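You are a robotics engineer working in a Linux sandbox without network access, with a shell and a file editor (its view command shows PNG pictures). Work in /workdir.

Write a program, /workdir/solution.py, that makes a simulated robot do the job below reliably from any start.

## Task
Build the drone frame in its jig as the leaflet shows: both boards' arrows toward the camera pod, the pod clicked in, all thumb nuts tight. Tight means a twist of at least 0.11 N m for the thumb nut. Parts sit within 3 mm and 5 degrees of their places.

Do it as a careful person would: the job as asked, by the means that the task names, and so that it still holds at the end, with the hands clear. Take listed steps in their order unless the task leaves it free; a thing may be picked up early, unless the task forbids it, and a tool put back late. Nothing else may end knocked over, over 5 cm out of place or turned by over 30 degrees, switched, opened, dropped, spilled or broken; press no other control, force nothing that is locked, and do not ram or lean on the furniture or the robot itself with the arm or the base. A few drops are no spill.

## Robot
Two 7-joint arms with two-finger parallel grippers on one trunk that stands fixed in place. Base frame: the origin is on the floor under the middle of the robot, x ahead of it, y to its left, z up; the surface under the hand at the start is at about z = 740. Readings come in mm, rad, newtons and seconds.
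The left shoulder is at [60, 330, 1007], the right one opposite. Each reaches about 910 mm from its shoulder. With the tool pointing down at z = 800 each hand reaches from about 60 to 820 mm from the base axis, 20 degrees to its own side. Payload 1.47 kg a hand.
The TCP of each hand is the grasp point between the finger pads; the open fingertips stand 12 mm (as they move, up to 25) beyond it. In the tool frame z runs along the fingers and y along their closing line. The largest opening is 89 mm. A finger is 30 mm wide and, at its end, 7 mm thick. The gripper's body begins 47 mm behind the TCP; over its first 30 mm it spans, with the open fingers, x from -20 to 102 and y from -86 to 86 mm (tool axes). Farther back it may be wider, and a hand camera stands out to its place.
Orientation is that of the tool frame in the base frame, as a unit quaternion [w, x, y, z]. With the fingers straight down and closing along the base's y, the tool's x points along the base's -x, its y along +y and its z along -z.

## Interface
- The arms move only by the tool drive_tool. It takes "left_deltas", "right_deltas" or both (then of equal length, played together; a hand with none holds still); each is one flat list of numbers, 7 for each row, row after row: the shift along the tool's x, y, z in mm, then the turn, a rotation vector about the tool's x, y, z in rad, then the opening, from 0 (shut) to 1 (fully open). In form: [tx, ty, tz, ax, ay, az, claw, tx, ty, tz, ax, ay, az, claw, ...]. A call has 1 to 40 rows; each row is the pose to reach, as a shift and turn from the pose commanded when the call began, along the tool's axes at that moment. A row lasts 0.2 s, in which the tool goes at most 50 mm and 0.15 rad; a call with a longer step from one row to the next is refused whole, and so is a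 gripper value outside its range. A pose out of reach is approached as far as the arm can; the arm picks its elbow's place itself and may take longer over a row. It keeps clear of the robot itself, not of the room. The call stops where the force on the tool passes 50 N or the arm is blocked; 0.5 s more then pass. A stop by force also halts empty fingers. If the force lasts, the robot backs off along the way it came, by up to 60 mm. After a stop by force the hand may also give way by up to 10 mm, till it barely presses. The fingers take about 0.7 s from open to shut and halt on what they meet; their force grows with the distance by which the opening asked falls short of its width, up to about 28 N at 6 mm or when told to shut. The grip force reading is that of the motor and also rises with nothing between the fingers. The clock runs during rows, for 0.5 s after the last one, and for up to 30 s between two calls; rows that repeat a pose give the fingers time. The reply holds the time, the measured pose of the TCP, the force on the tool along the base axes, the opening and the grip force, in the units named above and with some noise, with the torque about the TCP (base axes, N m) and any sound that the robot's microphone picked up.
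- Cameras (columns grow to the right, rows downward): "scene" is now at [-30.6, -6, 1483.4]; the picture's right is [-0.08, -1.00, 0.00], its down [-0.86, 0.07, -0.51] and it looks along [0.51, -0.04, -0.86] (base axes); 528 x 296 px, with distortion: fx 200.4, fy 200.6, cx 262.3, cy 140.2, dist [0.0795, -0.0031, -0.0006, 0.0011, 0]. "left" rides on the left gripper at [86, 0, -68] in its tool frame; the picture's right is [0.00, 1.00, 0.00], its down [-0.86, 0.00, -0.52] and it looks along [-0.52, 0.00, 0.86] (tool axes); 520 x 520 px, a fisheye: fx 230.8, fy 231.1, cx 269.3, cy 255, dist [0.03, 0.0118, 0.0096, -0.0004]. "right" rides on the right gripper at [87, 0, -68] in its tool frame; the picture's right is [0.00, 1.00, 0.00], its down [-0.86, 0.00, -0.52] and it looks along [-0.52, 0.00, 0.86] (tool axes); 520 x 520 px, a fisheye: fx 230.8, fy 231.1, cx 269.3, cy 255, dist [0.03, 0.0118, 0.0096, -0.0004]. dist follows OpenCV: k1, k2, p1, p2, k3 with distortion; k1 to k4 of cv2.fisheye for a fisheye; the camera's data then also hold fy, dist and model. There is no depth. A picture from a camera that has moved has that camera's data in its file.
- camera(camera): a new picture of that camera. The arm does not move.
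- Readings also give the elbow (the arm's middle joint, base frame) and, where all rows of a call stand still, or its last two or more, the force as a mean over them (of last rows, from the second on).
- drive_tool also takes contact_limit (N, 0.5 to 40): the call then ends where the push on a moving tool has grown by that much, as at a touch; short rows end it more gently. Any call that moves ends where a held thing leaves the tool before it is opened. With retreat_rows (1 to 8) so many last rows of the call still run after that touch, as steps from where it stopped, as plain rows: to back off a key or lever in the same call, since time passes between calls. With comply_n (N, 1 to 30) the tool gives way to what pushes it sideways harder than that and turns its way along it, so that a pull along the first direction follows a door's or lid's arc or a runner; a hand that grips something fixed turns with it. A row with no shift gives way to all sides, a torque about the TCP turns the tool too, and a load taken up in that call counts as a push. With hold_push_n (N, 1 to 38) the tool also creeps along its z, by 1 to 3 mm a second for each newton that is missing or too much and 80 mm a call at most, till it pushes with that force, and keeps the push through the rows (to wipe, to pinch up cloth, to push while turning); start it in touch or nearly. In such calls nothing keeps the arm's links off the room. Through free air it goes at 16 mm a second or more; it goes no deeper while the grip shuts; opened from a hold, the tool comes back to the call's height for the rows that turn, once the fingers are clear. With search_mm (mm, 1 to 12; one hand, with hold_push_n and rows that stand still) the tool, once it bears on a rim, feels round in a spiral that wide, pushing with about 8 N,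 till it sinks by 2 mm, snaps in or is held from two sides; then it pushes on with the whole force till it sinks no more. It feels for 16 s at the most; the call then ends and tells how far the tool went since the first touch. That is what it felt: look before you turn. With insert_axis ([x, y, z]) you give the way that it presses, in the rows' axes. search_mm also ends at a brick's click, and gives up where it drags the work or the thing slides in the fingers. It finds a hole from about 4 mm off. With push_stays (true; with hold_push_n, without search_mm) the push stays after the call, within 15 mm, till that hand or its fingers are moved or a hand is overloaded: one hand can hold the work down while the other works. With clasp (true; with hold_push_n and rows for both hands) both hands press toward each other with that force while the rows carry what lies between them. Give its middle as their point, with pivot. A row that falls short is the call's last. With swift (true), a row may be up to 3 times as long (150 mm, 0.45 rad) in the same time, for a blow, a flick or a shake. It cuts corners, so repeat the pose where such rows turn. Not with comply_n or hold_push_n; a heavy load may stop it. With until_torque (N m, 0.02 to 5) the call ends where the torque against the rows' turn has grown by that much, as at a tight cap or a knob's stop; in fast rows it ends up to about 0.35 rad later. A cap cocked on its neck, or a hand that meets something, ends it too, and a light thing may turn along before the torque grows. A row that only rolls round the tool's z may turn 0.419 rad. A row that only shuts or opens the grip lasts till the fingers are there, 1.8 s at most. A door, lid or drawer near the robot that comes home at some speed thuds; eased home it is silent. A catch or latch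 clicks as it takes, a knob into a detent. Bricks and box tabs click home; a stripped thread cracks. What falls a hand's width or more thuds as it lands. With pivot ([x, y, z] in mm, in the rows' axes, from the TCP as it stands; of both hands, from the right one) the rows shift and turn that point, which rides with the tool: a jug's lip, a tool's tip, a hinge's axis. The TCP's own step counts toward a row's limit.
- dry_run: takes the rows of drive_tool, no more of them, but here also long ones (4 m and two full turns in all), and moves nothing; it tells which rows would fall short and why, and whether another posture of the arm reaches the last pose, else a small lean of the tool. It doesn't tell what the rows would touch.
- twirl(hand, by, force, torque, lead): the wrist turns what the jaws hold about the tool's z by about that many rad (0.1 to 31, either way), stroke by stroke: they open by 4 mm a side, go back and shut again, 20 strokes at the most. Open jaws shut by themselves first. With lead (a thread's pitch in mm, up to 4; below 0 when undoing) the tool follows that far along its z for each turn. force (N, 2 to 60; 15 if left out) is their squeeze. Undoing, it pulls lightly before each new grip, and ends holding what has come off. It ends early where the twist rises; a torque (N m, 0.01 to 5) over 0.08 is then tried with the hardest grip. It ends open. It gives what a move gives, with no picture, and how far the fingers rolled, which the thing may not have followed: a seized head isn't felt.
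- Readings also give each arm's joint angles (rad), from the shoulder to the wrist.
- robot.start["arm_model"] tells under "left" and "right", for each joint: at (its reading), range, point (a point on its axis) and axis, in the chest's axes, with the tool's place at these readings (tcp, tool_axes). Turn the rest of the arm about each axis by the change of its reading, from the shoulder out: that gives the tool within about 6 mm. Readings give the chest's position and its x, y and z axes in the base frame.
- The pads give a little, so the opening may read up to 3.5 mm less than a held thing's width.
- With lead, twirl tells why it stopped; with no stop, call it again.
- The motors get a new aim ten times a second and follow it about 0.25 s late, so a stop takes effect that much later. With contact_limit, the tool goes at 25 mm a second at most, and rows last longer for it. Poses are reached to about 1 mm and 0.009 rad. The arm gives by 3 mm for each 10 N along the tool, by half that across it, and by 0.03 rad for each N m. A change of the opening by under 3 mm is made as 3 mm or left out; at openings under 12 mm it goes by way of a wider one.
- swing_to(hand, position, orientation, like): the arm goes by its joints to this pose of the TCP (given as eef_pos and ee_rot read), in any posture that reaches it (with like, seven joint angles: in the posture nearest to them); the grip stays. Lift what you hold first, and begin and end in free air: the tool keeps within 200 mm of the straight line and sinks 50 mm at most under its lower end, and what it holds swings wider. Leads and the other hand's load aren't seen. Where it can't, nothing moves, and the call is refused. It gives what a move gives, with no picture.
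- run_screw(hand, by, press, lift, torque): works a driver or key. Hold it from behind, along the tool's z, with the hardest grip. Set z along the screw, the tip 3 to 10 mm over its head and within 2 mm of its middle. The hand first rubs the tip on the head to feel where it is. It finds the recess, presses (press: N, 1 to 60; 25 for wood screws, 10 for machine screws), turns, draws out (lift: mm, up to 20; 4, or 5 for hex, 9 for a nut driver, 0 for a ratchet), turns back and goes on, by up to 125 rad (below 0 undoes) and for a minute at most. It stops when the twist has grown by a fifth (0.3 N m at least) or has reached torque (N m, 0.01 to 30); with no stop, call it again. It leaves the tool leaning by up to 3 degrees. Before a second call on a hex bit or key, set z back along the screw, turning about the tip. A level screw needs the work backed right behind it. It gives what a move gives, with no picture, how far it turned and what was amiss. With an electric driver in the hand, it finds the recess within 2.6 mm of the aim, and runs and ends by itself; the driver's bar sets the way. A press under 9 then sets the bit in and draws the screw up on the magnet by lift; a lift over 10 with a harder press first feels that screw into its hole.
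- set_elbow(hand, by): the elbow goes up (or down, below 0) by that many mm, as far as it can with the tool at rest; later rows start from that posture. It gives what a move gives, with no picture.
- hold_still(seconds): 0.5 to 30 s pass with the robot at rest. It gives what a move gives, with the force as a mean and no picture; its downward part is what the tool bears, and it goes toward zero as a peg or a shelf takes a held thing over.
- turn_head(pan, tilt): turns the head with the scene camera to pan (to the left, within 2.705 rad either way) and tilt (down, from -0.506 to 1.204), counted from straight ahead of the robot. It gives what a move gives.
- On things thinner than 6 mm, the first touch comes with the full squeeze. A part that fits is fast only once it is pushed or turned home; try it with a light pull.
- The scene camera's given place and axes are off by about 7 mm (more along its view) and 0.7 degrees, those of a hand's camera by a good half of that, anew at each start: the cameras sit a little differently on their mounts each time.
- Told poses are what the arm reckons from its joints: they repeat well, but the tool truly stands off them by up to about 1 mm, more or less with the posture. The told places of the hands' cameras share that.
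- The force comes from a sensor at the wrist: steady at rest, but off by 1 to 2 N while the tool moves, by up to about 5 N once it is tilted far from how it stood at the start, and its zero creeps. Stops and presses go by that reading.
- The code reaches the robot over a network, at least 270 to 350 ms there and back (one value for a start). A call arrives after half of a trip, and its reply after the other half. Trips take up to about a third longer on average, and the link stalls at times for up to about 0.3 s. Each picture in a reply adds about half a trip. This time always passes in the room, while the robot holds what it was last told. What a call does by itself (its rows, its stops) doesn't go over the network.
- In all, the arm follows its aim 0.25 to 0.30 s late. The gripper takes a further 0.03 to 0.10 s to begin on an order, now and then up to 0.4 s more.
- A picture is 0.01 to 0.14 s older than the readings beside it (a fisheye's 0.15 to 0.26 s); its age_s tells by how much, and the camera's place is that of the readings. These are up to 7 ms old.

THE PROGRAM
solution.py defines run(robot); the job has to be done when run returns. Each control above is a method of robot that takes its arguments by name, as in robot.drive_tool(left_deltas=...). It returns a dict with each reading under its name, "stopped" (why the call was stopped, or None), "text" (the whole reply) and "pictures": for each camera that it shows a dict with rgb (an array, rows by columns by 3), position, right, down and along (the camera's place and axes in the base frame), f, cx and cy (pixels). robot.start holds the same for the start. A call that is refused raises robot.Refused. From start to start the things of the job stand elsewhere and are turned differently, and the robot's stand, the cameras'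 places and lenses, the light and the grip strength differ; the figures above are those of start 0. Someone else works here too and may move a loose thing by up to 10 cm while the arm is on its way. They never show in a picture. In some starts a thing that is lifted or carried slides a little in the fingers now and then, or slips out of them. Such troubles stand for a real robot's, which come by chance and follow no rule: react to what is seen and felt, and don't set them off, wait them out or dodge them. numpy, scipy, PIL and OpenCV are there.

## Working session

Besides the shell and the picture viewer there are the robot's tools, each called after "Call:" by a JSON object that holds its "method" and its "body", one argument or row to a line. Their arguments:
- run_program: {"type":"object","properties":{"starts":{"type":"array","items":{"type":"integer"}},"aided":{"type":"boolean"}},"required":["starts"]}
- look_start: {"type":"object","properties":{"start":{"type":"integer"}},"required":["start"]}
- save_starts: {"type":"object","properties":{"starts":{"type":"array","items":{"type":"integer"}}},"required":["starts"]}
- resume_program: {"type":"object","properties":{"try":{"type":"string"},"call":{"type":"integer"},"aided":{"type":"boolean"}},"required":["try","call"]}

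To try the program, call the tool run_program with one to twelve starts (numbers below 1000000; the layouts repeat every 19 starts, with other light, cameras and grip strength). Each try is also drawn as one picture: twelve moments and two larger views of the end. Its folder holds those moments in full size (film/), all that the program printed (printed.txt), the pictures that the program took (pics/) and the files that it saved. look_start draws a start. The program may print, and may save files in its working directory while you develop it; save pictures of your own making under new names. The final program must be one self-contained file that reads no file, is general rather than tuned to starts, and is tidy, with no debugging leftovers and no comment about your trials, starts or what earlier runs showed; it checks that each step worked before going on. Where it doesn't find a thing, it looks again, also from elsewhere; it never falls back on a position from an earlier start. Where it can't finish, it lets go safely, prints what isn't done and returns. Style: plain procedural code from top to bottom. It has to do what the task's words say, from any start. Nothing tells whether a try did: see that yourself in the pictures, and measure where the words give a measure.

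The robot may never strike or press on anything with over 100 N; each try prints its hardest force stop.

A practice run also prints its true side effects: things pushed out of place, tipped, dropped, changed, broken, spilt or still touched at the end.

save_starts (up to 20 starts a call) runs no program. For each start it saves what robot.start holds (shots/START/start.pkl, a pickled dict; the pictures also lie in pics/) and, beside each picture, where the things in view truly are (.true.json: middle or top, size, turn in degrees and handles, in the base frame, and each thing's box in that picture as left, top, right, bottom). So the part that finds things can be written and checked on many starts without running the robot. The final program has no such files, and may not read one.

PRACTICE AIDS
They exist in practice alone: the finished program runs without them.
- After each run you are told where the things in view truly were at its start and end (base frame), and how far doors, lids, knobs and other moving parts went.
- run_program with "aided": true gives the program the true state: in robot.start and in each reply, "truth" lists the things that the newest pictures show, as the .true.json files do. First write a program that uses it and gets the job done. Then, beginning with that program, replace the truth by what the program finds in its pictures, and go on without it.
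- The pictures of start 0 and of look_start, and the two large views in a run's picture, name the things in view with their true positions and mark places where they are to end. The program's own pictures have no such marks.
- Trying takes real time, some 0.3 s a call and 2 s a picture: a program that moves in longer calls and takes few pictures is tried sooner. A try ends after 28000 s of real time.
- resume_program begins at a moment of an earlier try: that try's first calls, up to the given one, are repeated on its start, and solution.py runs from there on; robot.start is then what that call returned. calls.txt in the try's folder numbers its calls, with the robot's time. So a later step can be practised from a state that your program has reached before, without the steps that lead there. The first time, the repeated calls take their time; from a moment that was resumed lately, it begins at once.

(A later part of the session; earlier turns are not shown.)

View /workdir/tmp/a.png

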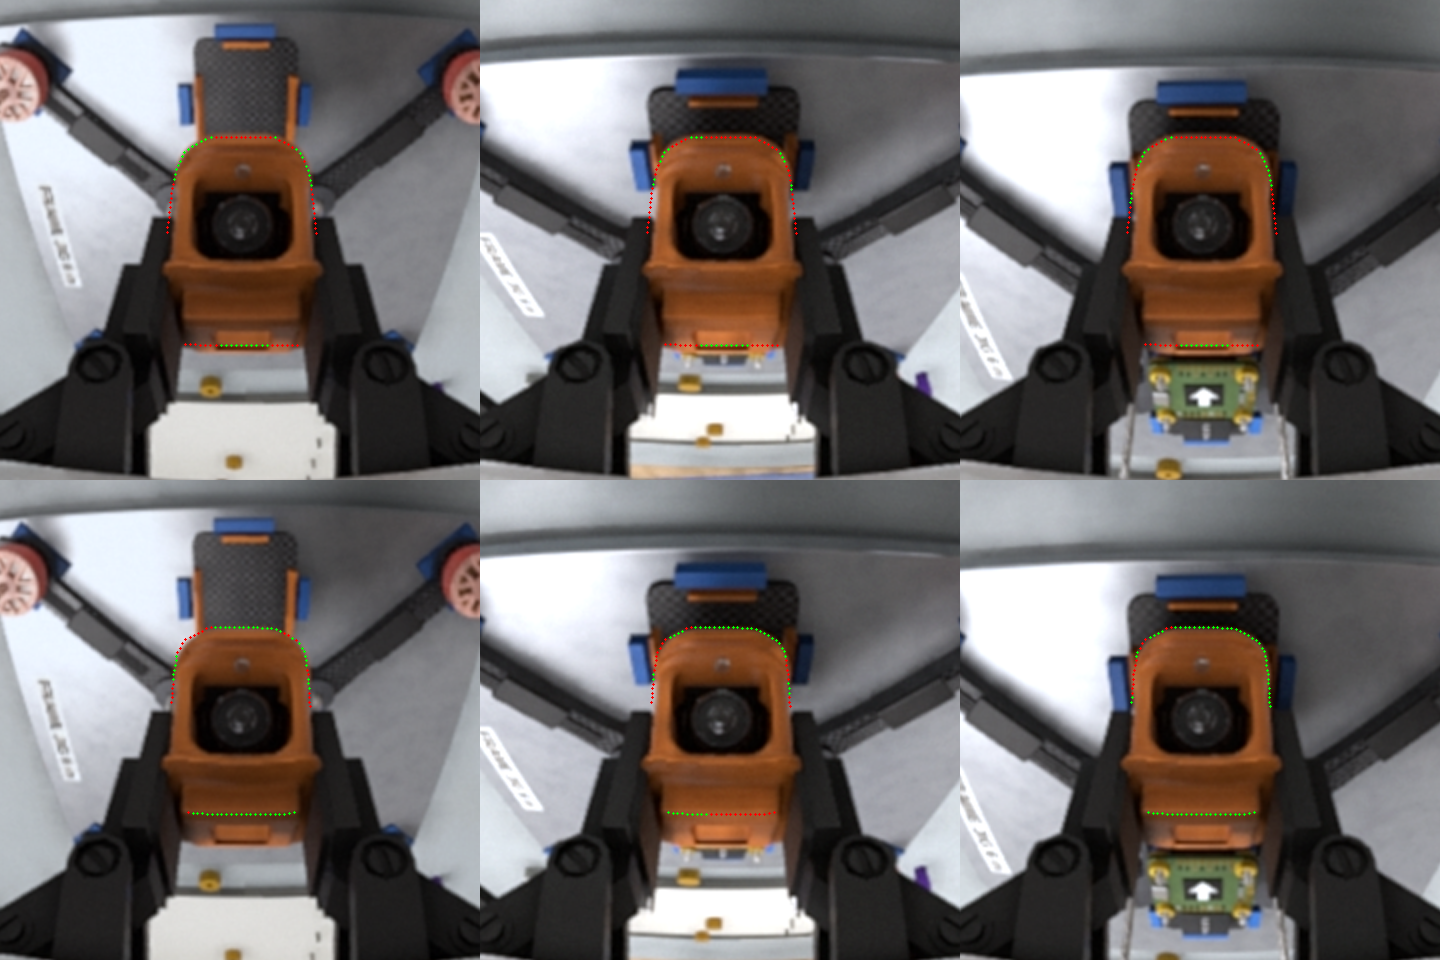

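```bash
cd /workdir && ls dev runs | head -100 && wc -l dev/s[0-9]_*.py dev/exp.py dev/log.py && cat dev/s1_*.py dev/s2_*.py
```

```text
dev:
base0.py
body.py
cal0.py
cal_left0.npy
cal_right0.npy
data.py
exp.py
exp_base.py
exp_common.py
geo.py
lg.py
lgp.py
lib.py
log.py
m0.py
mkexp.sh
nt.sh
offline.py
old_lib.py
old_s4_motion.py
pr.sh
s1_head.py
s2_shapes.py
s3_vision.py
s4_motion.py
s5_jig.py
s6_parts.py
s7_plan.py
s8_work.py
s9_run.py
t1.py
t10.py
t11.py
t12.py
t13.py
t14.py
t15.py
t16.py
t17.py
t18.py
t19.py
t2.py
t20.py
t21.py
t22.py
t23.py
t3.py
t4.py
t5.py
t6.py
t7.py
t8.py
t9.py
view.py
viz.py

runs:
002_start1
003_start0
004_start0
005_start0
006_start0
007_start0
008_start0
009_start0
010_start0
011_start0
012_start0
013_start0
014_start10
014_start15
014_start5
014_start8
015_start20
015_start21
015_start23
015_start25
015_start26
015_start28
015_start30
015_start31
015_start32
015_start35
015_start36
015_start37
016_start0
016_start14
016_start3
017_start38
017_start39
017_start43
017_start48
018_start38
018_start40
019_start38
019_start39
019_start43
019_start48
   82 dev/s1_head.py
  185 dev/s2_shapes.py
  225 dev/s3_vision.py
  229 dev/s4_motion.py
  106 dev/s5_jig.py
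  190 dev/s6_parts.py
  172 dev/s7_plan.py
  251 dev/s8_work.py
   32 dev/s9_run.py
   41 dev/exp.py
   50 dev/log.py
 1563 total
"""Builds the drone frame in its jig, in the order of the leaflet.

Lengths are mm, angles rad, poses 4 x 4 matrices in the base frame. A part's own frame has its
origin on its underside, z up; the jig's has its origin in the middle of the bottom plate's top
face, with x toward the pod.
"""
import cv2
import numpy as np
from scipy import ndimage
from scipy.optimize import least_squares
from scipy.spatial.transform import Rotation

HANDS = ("left", "right")
SIDE = {"left": 1.0, "right": -1.0}
DEG = np.pi / 180

STATE = {}


# ---------------------------------------------------------------- poses

def frame(place=(0, 0, 0), yaw=0.0):
    pose = np.eye(4)
    pose[:2, :2] = [[np.cos(yaw), -np.sin(yaw)], [np.sin(yaw), np.cos(yaw)]]
    pose[:3, 3] = place
    return pose


def twist(step):
    """The pose made by a shift and a rotation vector, given as six numbers."""
    pose = frame(step[:3])
    pose[:3, :3] = Rotation.from_rotvec(np.array(step[3:6], float)).as_matrix()
    return pose


def untwist(pose):
    return np.r_[pose[:3, 3], Rotation.from_matrix(pose[:3, :3]).as_rotvec()]


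def inverse(pose):
    back = np.eye(4)
    back[:3, :3] = pose[:3, :3].T
    back[:3, 3] = -pose[:3, :3].T @ pose[:3, 3]
    return back


def carry(pose, points):
    return np.asarray(points, float) @ pose[:3, :3].T + pose[:3, 3]


def shifted(pose, shift):
    return frame(shift) @ pose


def yaw_of(pose):
    return np.arctan2(pose[1, 0], pose[0, 0])


def tilt_of(pose):
    return np.arccos(min(1.0, abs(pose[2, 2])))


def wrap(angle):
    return (angle + np.pi) % (2 * np.pi) - np.pi


def unit(vectors):
    vectors = np.asarray(vectors, float)
    return vectors / (np.linalg.norm(vectors, axis=-1, keepdims=True) + 1e-12)


def apart(a, b):
    """The level distance between two places."""
    return np.hypot(a[0] - b[0], a[1] - b[1])


FLIP = np.diag([-1.0, 1.0, -1.0, 1.0])


def tool_at(place, yaw, pitch=0.0):
    """The tool pointing down with its camera looking toward yaw; pitch leans the fingers that way."""
    return frame(place, yaw) @ twist([0, 0, 0, 0, -pitch, 0]) @ FLIP


# ---------------------------------------------------------------- shapes of the kit

# What an edge is told by: either of two weightings of red, green and blue that give more inside than outside.
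LIGHT, DARK, YELLOW = (0.33, 0.33, 0.33), (-0.33, -0.33, -0.33), (0.5, 0.5, -1.0)
TONES = {
    "any": [LIGHT, DARK], "dark": [DARK] * 2, "light": [LIGHT] * 2, "yellow": [YELLOW] * 2, "gold": [YELLOW, LIGHT],
    "blue": [(-1.0, 0.0, 1.0)] * 2, "orange": [(1.0, -0.3, -0.7)] * 2, "purple": [(0.4, -1.0, 0.6)] * 2,
    "red": [(1.0, -0.6, -0.4)] * 2,
}
OUTER, INNER = 47.0, 21.57      # how far the long and the short bolts stand from the middle
DIAGONALS = np.pi / 4 + np.arange(4) * np.pi / 2


def polar(radius, angle):
    return np.stack([radius * np.cos(angle), radius * np.sin(angle)], -1)


def circle(radius, centre=(0, 0), count=32):
    return polar(radius, np.arange(count) * 2 * np.pi / count) + centre


def box(x0, x1, y0, y1):
    return np.array([[x0, y0], [x1, y0], [x1, y1], [x0, y1]], float)


def mirrored(half):
    """The closed outline whose half at y > 0 is given from front to rear."""
    half = np.array(half, float)
    return np.vstack([half, half[::-1] * [1, -1]])


def at_height(points, z):
    return np.c_[points, np.full(len(points), float(z))]


def turned(points, angle):
    return carry(frame(yaw=angle), at_height(points, 0))[:, :2]


def rim(outline, z, tone, depth=0.0, step=2.0, margin=0.0):
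    """Points along a level outline (anticlockwise) that tops a wall of this depth."""
    ends = np.roll(outline, -1, 0)
    lengths = np.linalg.norm(ends - outline, axis=1)
    total = np.r_[0, np.cumsum(lengths)]
    count = max(10, int(total[-1] / step))
    along = (np.arange(count) + 0.5) * total[-1] / count
    side = np.searchsorted(total, along) - 1
    keep = (along - total[side] >= margin) & (total[side + 1] - along >= margin)
    along, side = along[keep], side[keep]
    way = unit(ends - outline)[side]
    points = outline[side] + way * (along - total[side])[:, None]
    return {"point": at_height(points, z), "way": at_height(way, 0), "depth": depth, "tone": tone}


def drum(radius, z0, z1, centre=(0, 0)):
    return np.vstack([at_height(circle(radius, centre), z) for z in (z0, z1)])


def brick(x0, x1, y0, y1, z0, z1):
    return np.vstack([at_height(box(x0, x1, y0, y1), z) for z in (z0, z1)])


def lobe(angle, start, end):
    """The outline of the ear of a plate round a long bolt, between two points on its flanks."""
    arc = polar(9.0, np.linspace(-np.pi / 2, np.pi / 2, 13)) + [OUTER, 0]
    return turned(np.vstack([[start, -9], arc, [end, 9]]), angle)


def corner(x, y, radius, start):
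    return polar(radius, start + np.linspace(0, np.pi / 2, 5)) + [x, y]


def jig_shape():
    pads = [rim(turned(box(120, 150, -15, 15), a), 0, "blue", step=3, margin=2) for a in DIAGONALS]
    return {"rims": pads, "solids": []}


def bottom_shape():
    half = np.vstack([corner(103, 16, 5, 0), lobe(DIAGONALS[0], 38.7, 26.4), lobe(DIAGONALS[1], 26.4, 38.7),
                      corner(-75, 16, 5, np.pi / 2)])
    outline = rim(mirrored(half), 0, "any", depth=3.0)
    free = (outline["point"][:, 0] > -53) & (outline["point"][:, 0] < 57)
    outline.update(point=outline["point"][free], way=outline["way"][free])
    clips = [brick(47.1, 50.2, -8, 8, 1.7, 3.1), brick(103.6, 106.7, -8.8, 8.8, 1.8, 4.5),
             brick(58.1, 91.9, 18.15, 21.2, 2.6, 5.5), brick(58.1, 91.9, -21.2, -18.15, 2.6, 5.5)]
    bolts = [drum(size, 0, top, polar(radius, a)) for a in DIAGONALS for size, top, radius in ((2, 50.3, OUTER), (1.5, 30.5, INNER))]
    return {"rims": [outline], "solids": [(clip, "orange") for clip in clips] + [(bolt, "light") for bolt in bolts]}


def arm_shape():
    """The origin lies at the inner hole, x runs out to the motor."""
    outline = rim(mirrored([(104, 6.4), (50, 6.6), (35, 7.5), (-4, 7.5), (-10.8, 0.01)]), 6, "any", depth=6.0, step=1.5)
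    free = outline["point"][:, 0] < 98
    outline.update(point=outline["point"][free], way=outline["way"][free])
    holes = [rim(circle(1.75), 6, "any", step=1), rim(circle(2.25, (OUTER - INNER, 0)), 6, "any", step=1)]
    return {"rims": [outline] + holes, "solids": [(drum(14.3, 13, 22.5, (113.43, 0)), "red")]}


def middle_shape():
    outline = np.vstack([lobe(a, 26.4, 26.4) for a in DIAGONALS])
    holes = [rim(circle(size, polar(radius, a)), 3, "any", step=1) for a in DIAGONALS for size, radius in ((2.25, OUTER), (1.75, INNER))]
    return {"rims": [rim(outline, 3, "any", depth=3.0)] + holes, "solids": []}


def top_shape():
    half = np.vstack([lobe(DIAGONALS[0], 33.4, 26.4), lobe(DIAGONALS[1], 26.4, 38.7), corner(-74, 15, 6, np.pi / 2)])
    holes = [rim(circle(2.25, polar(OUTER, a)), 3, "any", step=1) for a in DIAGONALS]
    return {"rims": [rim(mirrored(half), 3, "any", depth=3.0)] + holes, "solids": []}


def board_shape(ring_tone, arrow, chip, chip_tone, z):
    rims = [rim(mirrored(arrow), z, "light", step=1.2, margin=0.8), rim(box(-chip, chip, -chip, chip), z, chip_tone, margin=1)]
    rims += [rim(circle(1.85, polar(INNER, a)), 8, "dark", step=0.9) for a in DIAGONALS]
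    return {"rims": rims, "solids": [(drum(3.6, 5, 8, polar(INNER, a)), ring_tone) for a in DIAGONALS]}


def pod_shape():
    half = np.array([(-27.8, 17.5, 3.5), (-28.1, 17.6, 10.6), (-5.7, 18.3, 2.9), (20.3, 17.1, 1.7), (25.3, 14.7, 2.2),
                     (28.9, 8.3, 1.4), (19.9, 17.3, 9), (27.8, 11.9, 3.9), (29.3, 7.3, 4.8), (-24.4, 14.8, 24.9),
                     (-20, 16.2, 28.3), (6.3, 12.2, 41.4), (13.6, 16.2, 32.4), (15.5, 12.5, 33.3), (9.8, 17.7, 31.8),
                     (-26.2, 13.3, 22.4), (7.3, 10.6, 42)])
    return {"rims": [], "solids": [(np.vstack([half, half * [1, -1, 1]]), "orange")]}


SHAPES = {
    "jig": jig_shape(),
    "bottom plate": bottom_shape(),
    "motor arm": arm_shape(),
    "middle plate": middle_shape(),
    "speed controller": board_shape("blue", [(9.4, 0.01), (0, 7.4), (0, 2.8), (-9, 2.8)], 11.5, "red", 7.5),
    "flight controller": board_shape("yellow", [(7, 0.01), (0, 5.7), (0, 2.1), (-6.8, 2.1)], 7.5, "dark", 6.5),
    "camera pod": pod_shape(),
    "spacer": {"rims": [rim(circle(2.3), 28, "dark", step=1)],
               "solids": [(drum(4.85, 0, 28), "purple"), (drum(5.25, 8, 20), "purple")]},
    "top plate": top_shape(),
    "thumb nut": {"rims": [rim(circle(2.0), 10.5, "dark", step=1)], "solids": [(drum(7.75, 1.5, 10.5), "gold")]},
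}


# The parts in the order of the leaflet.
#   seats: their places on the frame; turns: their symmetry; entry: the height at which they meet bolts or clips;
#   floor: the fingertips' least height at the seat; middle, size: where they are in their own frame and how far they
#   extend; tall: whether they stand in a hand's way; doubt: how far off a rough pose may be; slight: the roll and
#   pitch in degrees that pass for level; sure: how well their edges must agree with the pictures
FLAT = dict(turns=1, entry=51, middle=(0, 0, 3), tall=False, doubt=(4, 4, 6, 0.03, 0.03, 0.08), slight=(3, 3), sure=0.62)
ROUND = dict(turns=24, entry=51, size=9, tall=True, doubt=(4, 4, 4, 0.02, 0.02, 0), slight=(5, 5), sure=0.58)
KIT = {
    "motor arm": dict(FLAT, seats=[frame((*polar(INNER, a), 0), a) for a in DIAGONALS], floor=-2.5, middle=(60, 0, 3),
                      size=50, tall=True, doubt=(5, 5, 6, 0.1, 0.1, 0.05), slight=(9, 2)),
    "middle plate": dict(FLAT, seats=[frame((0, 0, 6))], turns=4, floor=0, size=40, sure=0.66),
    "speed controller": dict(FLAT, seats=[frame((0, 0, 9))], entry=31.5, floor=9, size=22),
    "flight controller": dict(FLAT, seats=[frame((0, 0, 17))], entry=31.5, floor=17, size=20),
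    "camera pod": dict(FLAT, seats=[frame((73.8, 0, 1.5))], entry=6, floor=6, middle=(0, 0, 18), size=25, tall=True,
                       doubt=(8, 8, 4, 0.05, 0.05, 0.3)),
    "spacer": dict(ROUND, seats=[frame((*polar(OUTER, a), 9)) for a in DIAGONALS], floor=25, middle=(0, 0, 14)),
    "top plate": dict(FLAT, seats=[frame((0, 0, 37))], floor=26, size=50, sure=0.76),
    "thumb nut": dict(ROUND, seats=[frame((*polar(OUTER, a), 43.6)) for a in DIAGONALS], floor=43, middle=(0, 0, 6)),
}


def grips(places, yaws, tips, widths, steepest=32, firm=True):
    """Ways to take a part: at these places along its x, the first the best, from these sides and with several leans.

    tips is the fingertips' height over its underside, wanted and at most; widths are that of the part, and the openings
    to take it and to let it go. Only a firm grip will do for putting it on the frame.
    """
    return [{"x": x, "yaw": yaw * DEG, "lean": lean * DEG, "tips": tips, "widths": widths, "firm": firm,
             "cost": (lean / 11) ** 2 + abs(x - places[0]) / 8}
            for x in places for yaw in yaws for lean in (0, -6, 6, -11, 11, -16, 16, -21, 21, -26, -32) if abs(lean) <= steepest]


GRIPS = {
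    "motor arm": (grips((72, 80, 60, 46), (0, 180), (0.3, 3), (13.6, 26, 22))
                  + grips((30, 14), (0, 180), (0.3, 3), (15.0, 27, 23), firm=False)
                  + grips((113.43,), range(0, 360, 30), (9, 15), (28.6, 44, 40), firm=False)),
    "middle plate": grips((0,), (0,), (-4, 1.5), (56.1, 66, 64)),
    "speed controller": grips((0,), (0, 180), (-5, 2), (41.2, 54, 50)),
    "flight controller": grips((0,), (0, 90, 180, 270), (-5, 2), (37.8, 52, 48)),
    "camera pod": grips((-3,), (0, 180), (12, 19), (32.9, 50, 46)),
    "spacer": grips((0, -8, 8), (0,), (12, 19), (10.8, 26, 20)),
    "top plate": grips((0,), (0, 180), (-5, 1.5), (56.1, 66, 64)),
    "thumb nut": grips((0, -9, 9), (0,), (1.5, 6.5), (15.5, 28, 24), steepest=16),
}
```

```bash
cd /workdir && cat dev/s3_*.py dev/s4_*.py
```

```text
# ---------------------------------------------------------------- pictures

MOUNT = np.eye(4)               # a hand's camera in its tool frame, as it is told
MOUNT[:3, :3] = [[0, -0.8563, -0.5165], [1, 0, 0], [0, -0.5165, 0.8563]]
MOUNT[:3, :3] = Rotation.from_matrix(MOUNT[:3, :3]).as_matrix()
MOUNT[:3, 3] = [86.55, 0, -68.0]


def tip_depth(width):
    """How far the fingertips stand beyond the TCP at this opening."""
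    return np.interp(width, [0, 14, 27, 40, 54, 70, 89], [24.4, 24.9, 24.9, 24.0, 22.0, 18.3, 12.0])


def make_view(picture, hand, place, width):
    """A picture with its colours balanced on the white body of the gripper, and its camera."""
    rgb = np.asarray(picture["rgb"], np.float32)
    rows, columns = rgb.shape[:2]
    white = np.median(rgb[int(0.88 * rows):int(0.95 * rows), int(0.4 * columns):int(0.6 * columns)], (0, 1)) + 1
    rgb = rgb * (white.mean() / white)
    level = np.percentile(rgb[int(0.15 * rows):int(0.6 * rows):4, int(0.2 * columns):int(0.8 * columns):4], 70)
    tool = frame(place)
    axes = Rotation.from_matrix(np.array([picture["right"], picture["down"], picture["along"]]).T).as_matrix()
    tool[:3, :3] = axes @ MOUNT[:3, :3].T
    return {"rgb": (rgb * (180 / max(level, 20))).astype(np.float32), "hand": hand, "width": width,
            "tool": tool, "eye": tool @ STATE[hand]["mount"],
            "f": np.array([picture["f"], picture.get("fy", picture["f"])]),
            "centre": np.array([picture["cx"], picture["cy"]]), "dist": np.array(picture["dist"], float)}


def lens(view, seen):
    """Pixels of points given in the camera's own axes."""
    off_axis = np.hypot(seen[..., 0], seen[..., 1]) + 1e-9
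    angle = np.arctan2(off_axis, seen[..., 2])
    bent = angle * np.polyval(np.r_[view["dist"][::-1], 1], angle * angle)
    return seen[..., :2] * (bent / off_axis)[..., None] * view["f"] + view["centre"]


def project(view, points):
    return lens(view, carry(inverse(view["eye"]), points))


def rays(view, pixels):
    flat = (np.asarray(pixels, float) - view["centre"]) / view["f"]
    bent = np.linalg.norm(flat, axis=-1) + 1e-9
    angle = bent
    for _ in range(10):
        angle = bent / np.polyval(np.r_[view["dist"][::-1], 1], angle * angle)
    seen = np.concatenate([flat * (np.sin(angle) / bent)[..., None], np.cos(angle)[..., None]], -1)
    return seen @ view["eye"][:3, :3].T


def on_level(view, pixels, z):
    way, origin = rays(view, pixels), view["eye"][:3, 3]
    return origin + way * ((z - origin[2]) / np.minimum(way[..., 2], -1e-3))[..., None]


def sample(image, pixels, method=cv2.INTER_CUBIC):
    pixels = np.asarray(pixels, np.float32)
    return cv2.remap(image, pixels[..., 0], pixels[..., 1], method)


def gripper_boxes(width):
    tip, half = tip_depth(width), width / 2
    boxes = [((-25, -110, -200), (46, 110, -44))]
    for sign in (1, -1):
        for x, y0, y1, z0, z1 in ((16, -0.3, 8.5, -44, tip - 1), (16, 0, 13, -44, tip - 17), (20, 2, 42, -60, tip - 38)):
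            ys = sorted((sign * (half + y0), sign * (half + y1)))
            boxes.append(((-x, ys[0], z0), (x, ys[1], z1)))
    return np.array(boxes, float)


def in_sight(view, points, backdrop=False):
    """Which points are in the picture and not behind the gripper; with backdrop, nor in front of it."""
    to_tool = inverse(view["tool"])
    origin = carry(to_tool, view["eye"][:3, 3])
    way = carry(to_tool, points) - origin
    way = np.where(np.abs(way) < 1e-6, 1e-6, way)
    seen = np.linalg.norm(project(view, points) - np.array(view["rgb"].shape[1::-1]) / 2, axis=-1) < 0.485 * len(view["rgb"])
    for low, high in gripper_boxes(view["width"]):
        first, second = (low - origin) / way, (high - origin) / way
        enter, leave = np.minimum(first, second).max(-1), np.maximum(first, second).min(-1)
        seen &= ~((enter < leave) & (leave > 0) & ((enter < 1.01) | backdrop))
    return seen


def covered(view, parts):
    """The view with a map of how high these parts, given by kind and pose, stand at each of its pixels."""
    cover = np.zeros(view["rgb"].shape[:2], np.float32)
    pieces = [carry(pose, corners) for kind, pose in parts for corners, _ in SHAPES[kind]["solids"]]
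    pieces += [carry(pose, np.vstack([line["point"] for line in SHAPES[kind]["rims"]])) for kind, pose in parts if SHAPES[kind]["rims"]]
    for points in sorted(pieces, key=lambda points: points[:, 2].max()):
        cv2.fillConvexPoly(cover, cv2.convexHull(np.round(project(view, points)).astype(np.int32)), float(points[:, 2].max()))
    return dict(view, cover=cv2.dilate(cover, np.ones((7, 7))))


def top_view(view, centre, size, scale):
    """The picture laid out on a level square round centre: its colours, and the place of each pixel."""
    steps = (np.arange(int(size / scale)) - (int(size / scale) - 1) / 2) * scale
    places = np.stack(np.broadcast_arrays(centre[0] + steps[None], centre[1] + steps[:, None], centre[2]), -1)
    return sample(view["rgb"], project(view, places)), places


# ---------------------------------------------------------------- fitting a shape to edges

def inside(hull, points):
    """How far 2D points lie within a convex anticlockwise outline."""
    way = unit(np.roll(hull, -1, 0) - hull)
    offset = points[:, None] - hull
    return (way[:, 0] * offset[..., 1] - way[:, 1] * offset[..., 0]).min(1)


def shape_edges(shape, eye):
    """The edges of a shape as seen from eye, in its own frame: points, directions, outward normals, tones."""
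    pieces, hulls = [], []
    for line in shape["rims"]:
        point, out = line["point"].copy(), np.cross(line["way"], [0, 0, 1.0])
        point[np.sum(out * (eye - point), 1) > 0, 2] -= line["depth"]
        if eye[2] > line["point"][0, 2]:
            pieces.append((point, line["way"], out, line["tone"], None))
    for number, (corners, tone) in enumerate(shape["solids"]):
        middle = corners.mean(0)
        ahead = unit(middle - eye)
        across = unit(np.cross(ahead, [0.31, 0.57, 0.76]))
        axes = np.array([across, np.cross(ahead, across), ahead])
        seen = (corners - eye) @ axes.T
        flat = seen[:, :2] / seen[:, 2:] * np.linalg.norm(middle - eye)
        order = cv2.convexHull(flat.astype(np.float32), returnPoints=False)[:, 0]
        hulls.append((axes, np.linalg.norm(middle - eye), flat[order], middle))
        start, end = corners[order], corners[np.roll(order, -1)]
        total = np.r_[0, np.cumsum(np.linalg.norm(flat[np.roll(order, -1)] - flat[order], axis=1))]
        along = np.arange(0.5, total[-1], 1.3)
        side = np.searchsorted(total, along) - 1
        way = (end - start)[side]
        point = start[side] + way * ((along - total[side]) / np.diff(total)[side])[:, None]
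        out = unit(np.cross(way, point - eye))
        pieces.append((point, unit(way), out * np.sign(np.sum(out * (point - middle), 1))[:, None], tone, number))
    result = []
    for point, way, out, tone, own in pieces:
        keep = np.ones(len(point), bool)
        for number, (axes, distance, hull, middle) in enumerate(hulls):
            seen = (point - eye) @ axes.T
            if number != own and (own is not None or tone == "any"):
                keep &= inside(hull, seen[:, :2] / np.maximum(seen[:, 2:], 1) * distance) < -0.3
        result.append((point[keep], way[keep], out[keep], np.full(keep.sum(), tone, "U8")))
    return [np.concatenate(column) for column in zip(*result)]


def find_edges(view, shape, pose, reach):
    """For the visible edge points of a shape at pose: where the picture has that edge, within reach pixels."""
    point, way, out, tone = shape_edges(shape, carry(inverse(pose), view["eye"][:3, 3]))
    keep = in_sight(view, carry(pose, point), tone == "any") & in_sight(view, carry(pose, point + 1.5 * out), tone == "any")
    if "cover" in view and len(point):
        keep &= carry(pose, point)[:, 2] > sample(view["cover"], project(view, carry(pose, point))[None], cv2.INTER_NEAREST)[0]
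    point, way, out, tone = point[keep], way[keep], out[keep], tone[keep]
    pixel = project(view, carry(pose, point))
    tangent = unit(project(view, carry(pose, point + 0.1 * way)) - pixel)
    normal = tangent[:, ::-1] * [1, -1]
    normal *= np.sign(np.sum(normal * (project(view, carry(pose, point + 0.1 * out)) - pixel), 1))[:, None]
    if not len(point):
        return {"point": point, "pixel": pixel, "normal": normal, "found": np.zeros(0, bool), "tone": tone, "strength": np.zeros(0)}
    steps = np.arange(-reach - 2.5, reach + 2.6, 0.5)
    line = pixel[:, None] + steps[:, None] * normal[:, None]
    colours = sum(sample(view["rgb"], line + side * tangent[:, None]) for side in (-0.8, 0, 0.8)) / 3
    profiles = np.einsum("nsc,nkc->nsk", colours, np.array([TONES[t] for t in tone]))
    fall = np.max(-5 * ndimage.gaussian_filter1d(profiles, 1.4, axis=1, order=1, mode="nearest")[:, 4:-4], 2)
    steps = steps[4:-4]
    peak = (fall[:, 1:-1] >= fall[:, :-2]) & (fall[:, 1:-1] > fall[:, 2:])
    merit = np.sqrt(np.maximum(fall[:, 1:-1], 0)) * peak / (1 + (steps[1:-1] / (1.2 * reach)) ** 2)
    rows, best = np.arange(len(point)), merit.argmax(1) + 1
    before, top, after = fall[rows, best - 1], fall[rows, best], fall[rows, best + 1]
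    offset = steps[best] + np.clip(0.25 * (before - after) / np.minimum(before - 2 * top + after, -1e-6), -0.5, 0.5)
    return {"point": point, "pixel": pixel + offset[:, None] * normal, "normal": normal, "tone": tone,
            "found": (merit.max(1) > 0) & (top > 9), "strength": top}


def misfit(view, edges, pose):
    """How many pixels each edge point of a shape at pose lies off the edge found for it."""
    return np.sum((project(view, carry(pose, edges["point"])) - edges["pixel"]) * edges["normal"], 1)


def weighted_misfit(view, edges, pose):
    return misfit(view, edges, pose) * edges["found"] * np.clip(edges["strength"] / 30, 0.3, 1)


def robust_solve(residuals, start, spread, scale):
    """The numbers that make the residuals small, outliers aside, and stay near zero by their spread."""
    values, spread = np.array(start, float), np.array(spread, float)
    free = np.flatnonzero(spread > 0)
    for _ in range(4):
        now = residuals(values)
        slopes = np.stack([(residuals(values + 1e-4 * np.eye(len(values))[i]) - now) / 1e-4 for i in free], 1)
        weight = 1 / (1 + (now / scale) ** 2) ** 2 / (scale + 0.3) ** 2
        normal = slopes.T @ (slopes * weight[:, None]) + np.diag(spread[free] ** -2)
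        values[free] -= np.linalg.solve(normal, slopes.T @ (weight * now) + values[free] / spread[free] ** 2)
    return values


def agreement(views, shape, pose):
    """The share of the shape's visible edge points that lie on an edge in the pictures, and their number."""
    hits = []
    for view in views:
        edges = find_edges(view, shape, pose, 2.0)
        hits.append(edges["found"] & (np.abs(misfit(view, edges, pose)) < 0.9))
    hits = np.concatenate(hits)
    return hits.sum() / max(len(hits), 1), len(hits)


def fit(views, shape, guess, spread, reaches=(6, 4, 2.5, 1.5), axes=None):
    """The pose near guess at which the shape lies on the pictures' edges.

    spread is the doubt in the guess along and about the shape's own axes, or the given ones.
    """
    axes = twist(untwist(guess if axes is None else axes))
    rest, step = inverse(axes) @ guess, np.zeros(6)
    for reach in reaches:
        edges = [find_edges(view, shape, axes @ twist(step) @ rest, reach) for view in views]

        def residuals(values):
            pose = axes @ twist(values) @ rest
            return np.concatenate([weighted_misfit(view, found, pose) for view, found in zip(views, edges)])

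        step = robust_solve(residuals, step, spread, 0.5 * reach)
    return twist(untwist(axes @ twist(step) @ rest))


# ---------------------------------------------------------------- moving

OPEN = 88.7                     # the largest opening
TABLE = 740.0
TRAVEL = TABLE + 125            # the TCP's height on the way: what it holds clears all on the table
WRIST = 247.0                   # from the TCP back to the wrist
REACH = 709.0                   # from the shoulder to the wrist
UPRIGHT = 445.0                 # how far out the wrist is when the upper arm stands upright
WRIST_STOP = 16 * DEG           # kept free at both ends of the wrist's one turn


class GiveUp(Exception):
    """The job cannot be finished; the text says why."""


def begin(robot):
    STATE.clear()
    STATE.update(robot=robot, reading=robot.start, heard="", mounted=[], loose={kind: [] for kind in KIT}, failed=[], held=None)
    chest, axes = np.array(robot.start["chest position"]), np.array(robot.start["chest axes"])
    for hand in HANDS:
        STATE[hand] = {"aim": tool_pose(hand), "samples": 1, "opening": min(OPEN, width_of(hand)), "mount": MOUNT.copy(),
                       "shoulder": chest + np.array(robot.start["arm_model"][hand]["point"][0]) @ axes, "parked": False}


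def call(name, **arguments):
    STATE["reading"] = getattr(STATE["robot"], name)(**arguments)
    STATE["heard"] += str(STATE["reading"].get("heard", ""))
    return STATE["reading"]


def tool_pose(hand):
    w, x, y, z = STATE["reading"][hand + "_ee_rot"]
    pose = frame(STATE["reading"][hand + "_eef_pos"])
    pose[:3, :3] = Rotation.from_quat([x, y, z, w]).as_matrix()
    return pose


def width_of(hand):
    return STATE["reading"][hand + "_gripper_width"]


def force_on(hand):
    return np.array(STATE["reading"][hand + "_contact_force"], float)


def wrist_of(tool):
    return tool[:3, 3] - WRIST * tool[:3, 2]


def bearing(hand, place):
    way = place - STATE[hand]["shoulder"]
    return np.arctan2(way[1], way[0])


def heading_of(tool):
    return yaw_of(tool @ FLIP)


def turn_of(hand, tool):
    """How far the wrist is wound at this pose, from 0 at one of its stops to a full turn at the other."""
    return SIDE[hand] * (heading_of(tool) - bearing(hand, wrist_of(tool))) % (2 * np.pi)


def turn_now(hand):
    joint = STATE["reading"][hand + "_joint angles"][6] + np.pi
    return joint + wrap(turn_of(hand, STATE[hand]["aim"]) - joint)


def stretch(hand, tool):
    return np.linalg.norm(wrist_of(tool) - STATE[hand]["shoulder"])


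def within_reach(hand, tool):
    return 230 < stretch(hand, tool) < REACH and WRIST_STOP < turn_of(hand, tool) < 2 * np.pi - WRIST_STOP


def raised(tool, height=TRAVEL):
    return shifted(tool, (0, 0, max(0.0, height - tool[2, 3])))


def wound(hand, place, turn, pitch=0.0):
    """The tool pointing down at place, with the wrist wound by turn."""
    return tool_at(place, bearing(hand, np.array(place, float)) + SIDE[hand] * turn, pitch)


def drive(hand, path, opening=None, **options):
    """Plays poses as the rows of one call, with one opening or one for each. True if they ran to the end."""
    arm = STATE[hand]
    openings = np.broadcast_to(arm["opening"] if opening is None else opening, len(path))
    back, arm["opening"] = inverse(arm["aim"]), openings[-1]
    rows = [float(value) for pose, gap in zip(path, openings) for value in (*untwist(back @ pose), min(gap / OPEN, 1))]
    stopped = call("drive_tool", **{hand + "_deltas": rows}, **options)["stopped"]
    now = tool_pose(hand)
    if stopped and "line" in stopped:
        poses = [arm["aim"]] + path
        poses = [pose for start, end in zip(poses, poses[1:]) for pose in line(start, end, 0.25)]
        arm["aim"] = min(poses, key=lambda pose: np.linalg.norm(untwist(inverse(pose) @ now) * [1, 1, 1, 50, 50, 50]))
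        arm["samples"] = 1
    elif stopped or "hold_push_n" in options:
        arm.update(aim=now, samples=1)
    else:
        arm["aim"] = path[-1]
    return not stopped


def line(start, end, step):
    """Poses from start to end, the short way round, at most step mm apart."""
    turn = untwist(inverse(start) @ end)[3:]
    count = int(max(1, np.ceil(np.linalg.norm(end[:3, 3] - start[:3, 3]) / step), np.ceil(np.linalg.norm(turn) / 0.14)))
    path = [start @ twist(np.r_[0, 0, 0, turn * i / count]) for i in range(1, count + 1)]
    for i, pose in enumerate(path):
        pose[:3, 3] = start[:3, 3] + (end[:3, 3] - start[:3, 3]) * (i + 1) / count
    return path


def roll(start, angle, step=0.41, sink=0.0):
    """Poses that roll the tool round its z by angle, sinking along it by so much in all."""
    count = int(np.ceil(abs(angle) / step))
    return [start @ twist(np.array([0, 0, sink, 0, 0, angle]) * i / count) for i in range(1, count + 1)]


def go(hand, target, opening=None, step=45.0, rest=0, **options):
    return drive(hand, line(STATE[hand]["aim"], target, step) + [target] * rest, opening, **options)


def crossing(hand, start, end, turn):
    """Poses from start, where the wrist is wound by turn, to end, without passing the wrist's stops."""
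    swing = wrap(bearing(hand, wrist_of(end)) - bearing(hand, wrist_of(start))) + SIDE[hand] * (turn_of(hand, end) - turn)
    count = int(max(1, np.ceil(np.linalg.norm(end[:3, 3] - start[:3, 3]) / 47)))
    spare = np.sign(swing) * max(0.0, abs(swing) - 0.13 * count)
    before, after = [], []
    if abs(spare) > 0.3 and tilt_of(start) < 0.02 and (start[0, 3] < end[0, 3] or tilt_of(end) >= 0.02):
        before = roll(start, -spare)
        start, swing = before[-1], swing - spare
    elif abs(spare) > 0.3 and tilt_of(end) < 0.02:
        end, swing = end @ twist([0, 0, 0, 0, 0, spare]), swing - spare
        after = roll(end, -spare)
    swing += wrap(heading_of(end) - heading_of(start) - swing)
    leans = [untwist(frame(yaw=-heading_of(pose)) @ pose @ FLIP)[3:] for pose in (start, end)]
    count = int(max(count, np.ceil((abs(swing) + np.linalg.norm(leans[1] - leans[0])) / 0.145)))
    path = [frame(start[:3, 3] + (end[:3, 3] - start[:3, 3]) * part, heading_of(start) + swing * part)
            @ twist(np.r_[0, 0, 0, leans[0] + (leans[1] - leans[0]) * part]) @ FLIP for part in np.arange(1, count + 1) / count]
    return before + path + after


def route(hand, target):
    """Poses that lead to target: straight up to the travelling height, across, and straight down."""
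    start = STATE[hand]["aim"]
    if apart(start[:3, 3], target[:3, 3]) < 12 and abs(turn_of(hand, target) - turn_now(hand)) < 0.15:
        return line(start, target, 30)
    top, over = raised(start), raised(target)
    rise = line(start, top, 30) if top[2, 3] > start[2, 3] + 1 else []
    fall = line(over, target, 30) if over[2, 3] > target[2, 3] + 1 else []
    return rise + crossing(hand, top if rise else start, over if fall else target, turn_now(hand)) + fall


def arrived(hand):
    """Corrects the record of the commanded pose by the reading in free air. True if the two were close."""
    arm = STATE[hand]
    off = untwist(inverse(arm["aim"]) @ tool_pose(hand))
    close = np.linalg.norm(off[:3]) < 2.2 and np.linalg.norm(off[3:]) < 0.02
    arm["samples"] = arm["samples"] + 1 if close else 1
    arm["aim"] = arm["aim"] @ twist(off / arm["samples"])
    return close


def swing(hand, target):
    """Takes the arm by its joints to well above target, with its elbow upright. False if it finds no way."""
    over = raised(target, TRAVEL + 50)
    x, y, z, w = Rotation.from_matrix(over[:3, :3]).as_quat()
    out = apart(wrist_of(over), STATE[hand]["shoulder"]) - UPRIGHT
    like = [-SIDE[hand] * bearing(hand, wrist_of(over)), out / 300, 0, 2.2 - out / 260, 0, 0.95, turn_of(hand, over) - np.pi]
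    if STATE[hand]["aim"][2, 3] < TRAVEL + 45:
        go(hand, raised(STATE[hand]["aim"], TRAVEL + 50), step=30)
    try:
        call("swing_to", hand=hand, position=over[:3, 3].tolist(), orientation=[w, x, y, z], like=[float(v) for v in like])
    except STATE["robot"].Refused:
        note('swing refused', hand, np.array(STATE['reading'][hand + '_joint angles']))  # dev
        return False
    STATE[hand].update(aim=tool_pose(hand), samples=1)
    return True


def straighten(hand, target):
    """Brings an arm whose elbow has drifted aside back upright on its way to target, if need be from a plain posture."""
    if not swing(hand, target):
        shoulder, now = STATE[hand]["shoulder"], STATE[hand]["aim"]
        place = (*shoulder[:2] + polar(UPRIGHT, bearing(hand, now[:3, 3])), TRAVEL + 50)
        drive(hand, route(hand, wound(hand, place, turn_now(hand)))[:40])
        call("set_elbow", hand=hand, by=300)
        swing(hand, tool_pose(hand))


def fly(hand, target, opening=None):
    """Takes the tool to target through free air. True if it got there and no stop came between."""
    STATE[hand]["parked"] = False
    joints = STATE["reading"][hand + "_joint angles"]
    far = apart(STATE[hand]["aim"][:3, 3], target[:3, 3]) > 120
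    drifted = far and not STATE["held"] and (abs(joints[2]) > 0.6 or abs(joints[4]) > 0.45)
    for attempt in range(4):
        if attempt == 2 or (attempt == 0 and drifted):
            straighten(hand, target)
        path = route(hand, target) + [target] * 2
        if not all(drive(hand, path[i:i + 40], opening) for i in range(0, len(path), 40)):
            return False
        if arrived(hand):
            return True
        note('not arrived', hand, pp(target), pp(tool_pose(hand)), np.array(STATE['reading'][hand + '_joint angles']))  # dev
    return False


def park(hand):
    """Takes a hand out of the other one's way."""
    if not STATE[hand]["parked"]:
        place = STATE[hand]["shoulder"] + [330, SIDE[hand] * 170, -40]
        fly(hand, wound(hand, place, np.clip(turn_now(hand), 1.0, 5.2)))
        STATE[hand]["parked"] = True


def use(hand):
    park(HANDS[1 - HANDS.index(hand)])


def look(hand):
    call("hold_still", seconds=0.5)
    picture = STATE["robot"].camera(camera=hand)["pictures"][hand]
    return make_view(picture, hand, tool_pose(hand)[:3, 3], width_of(hand))
```

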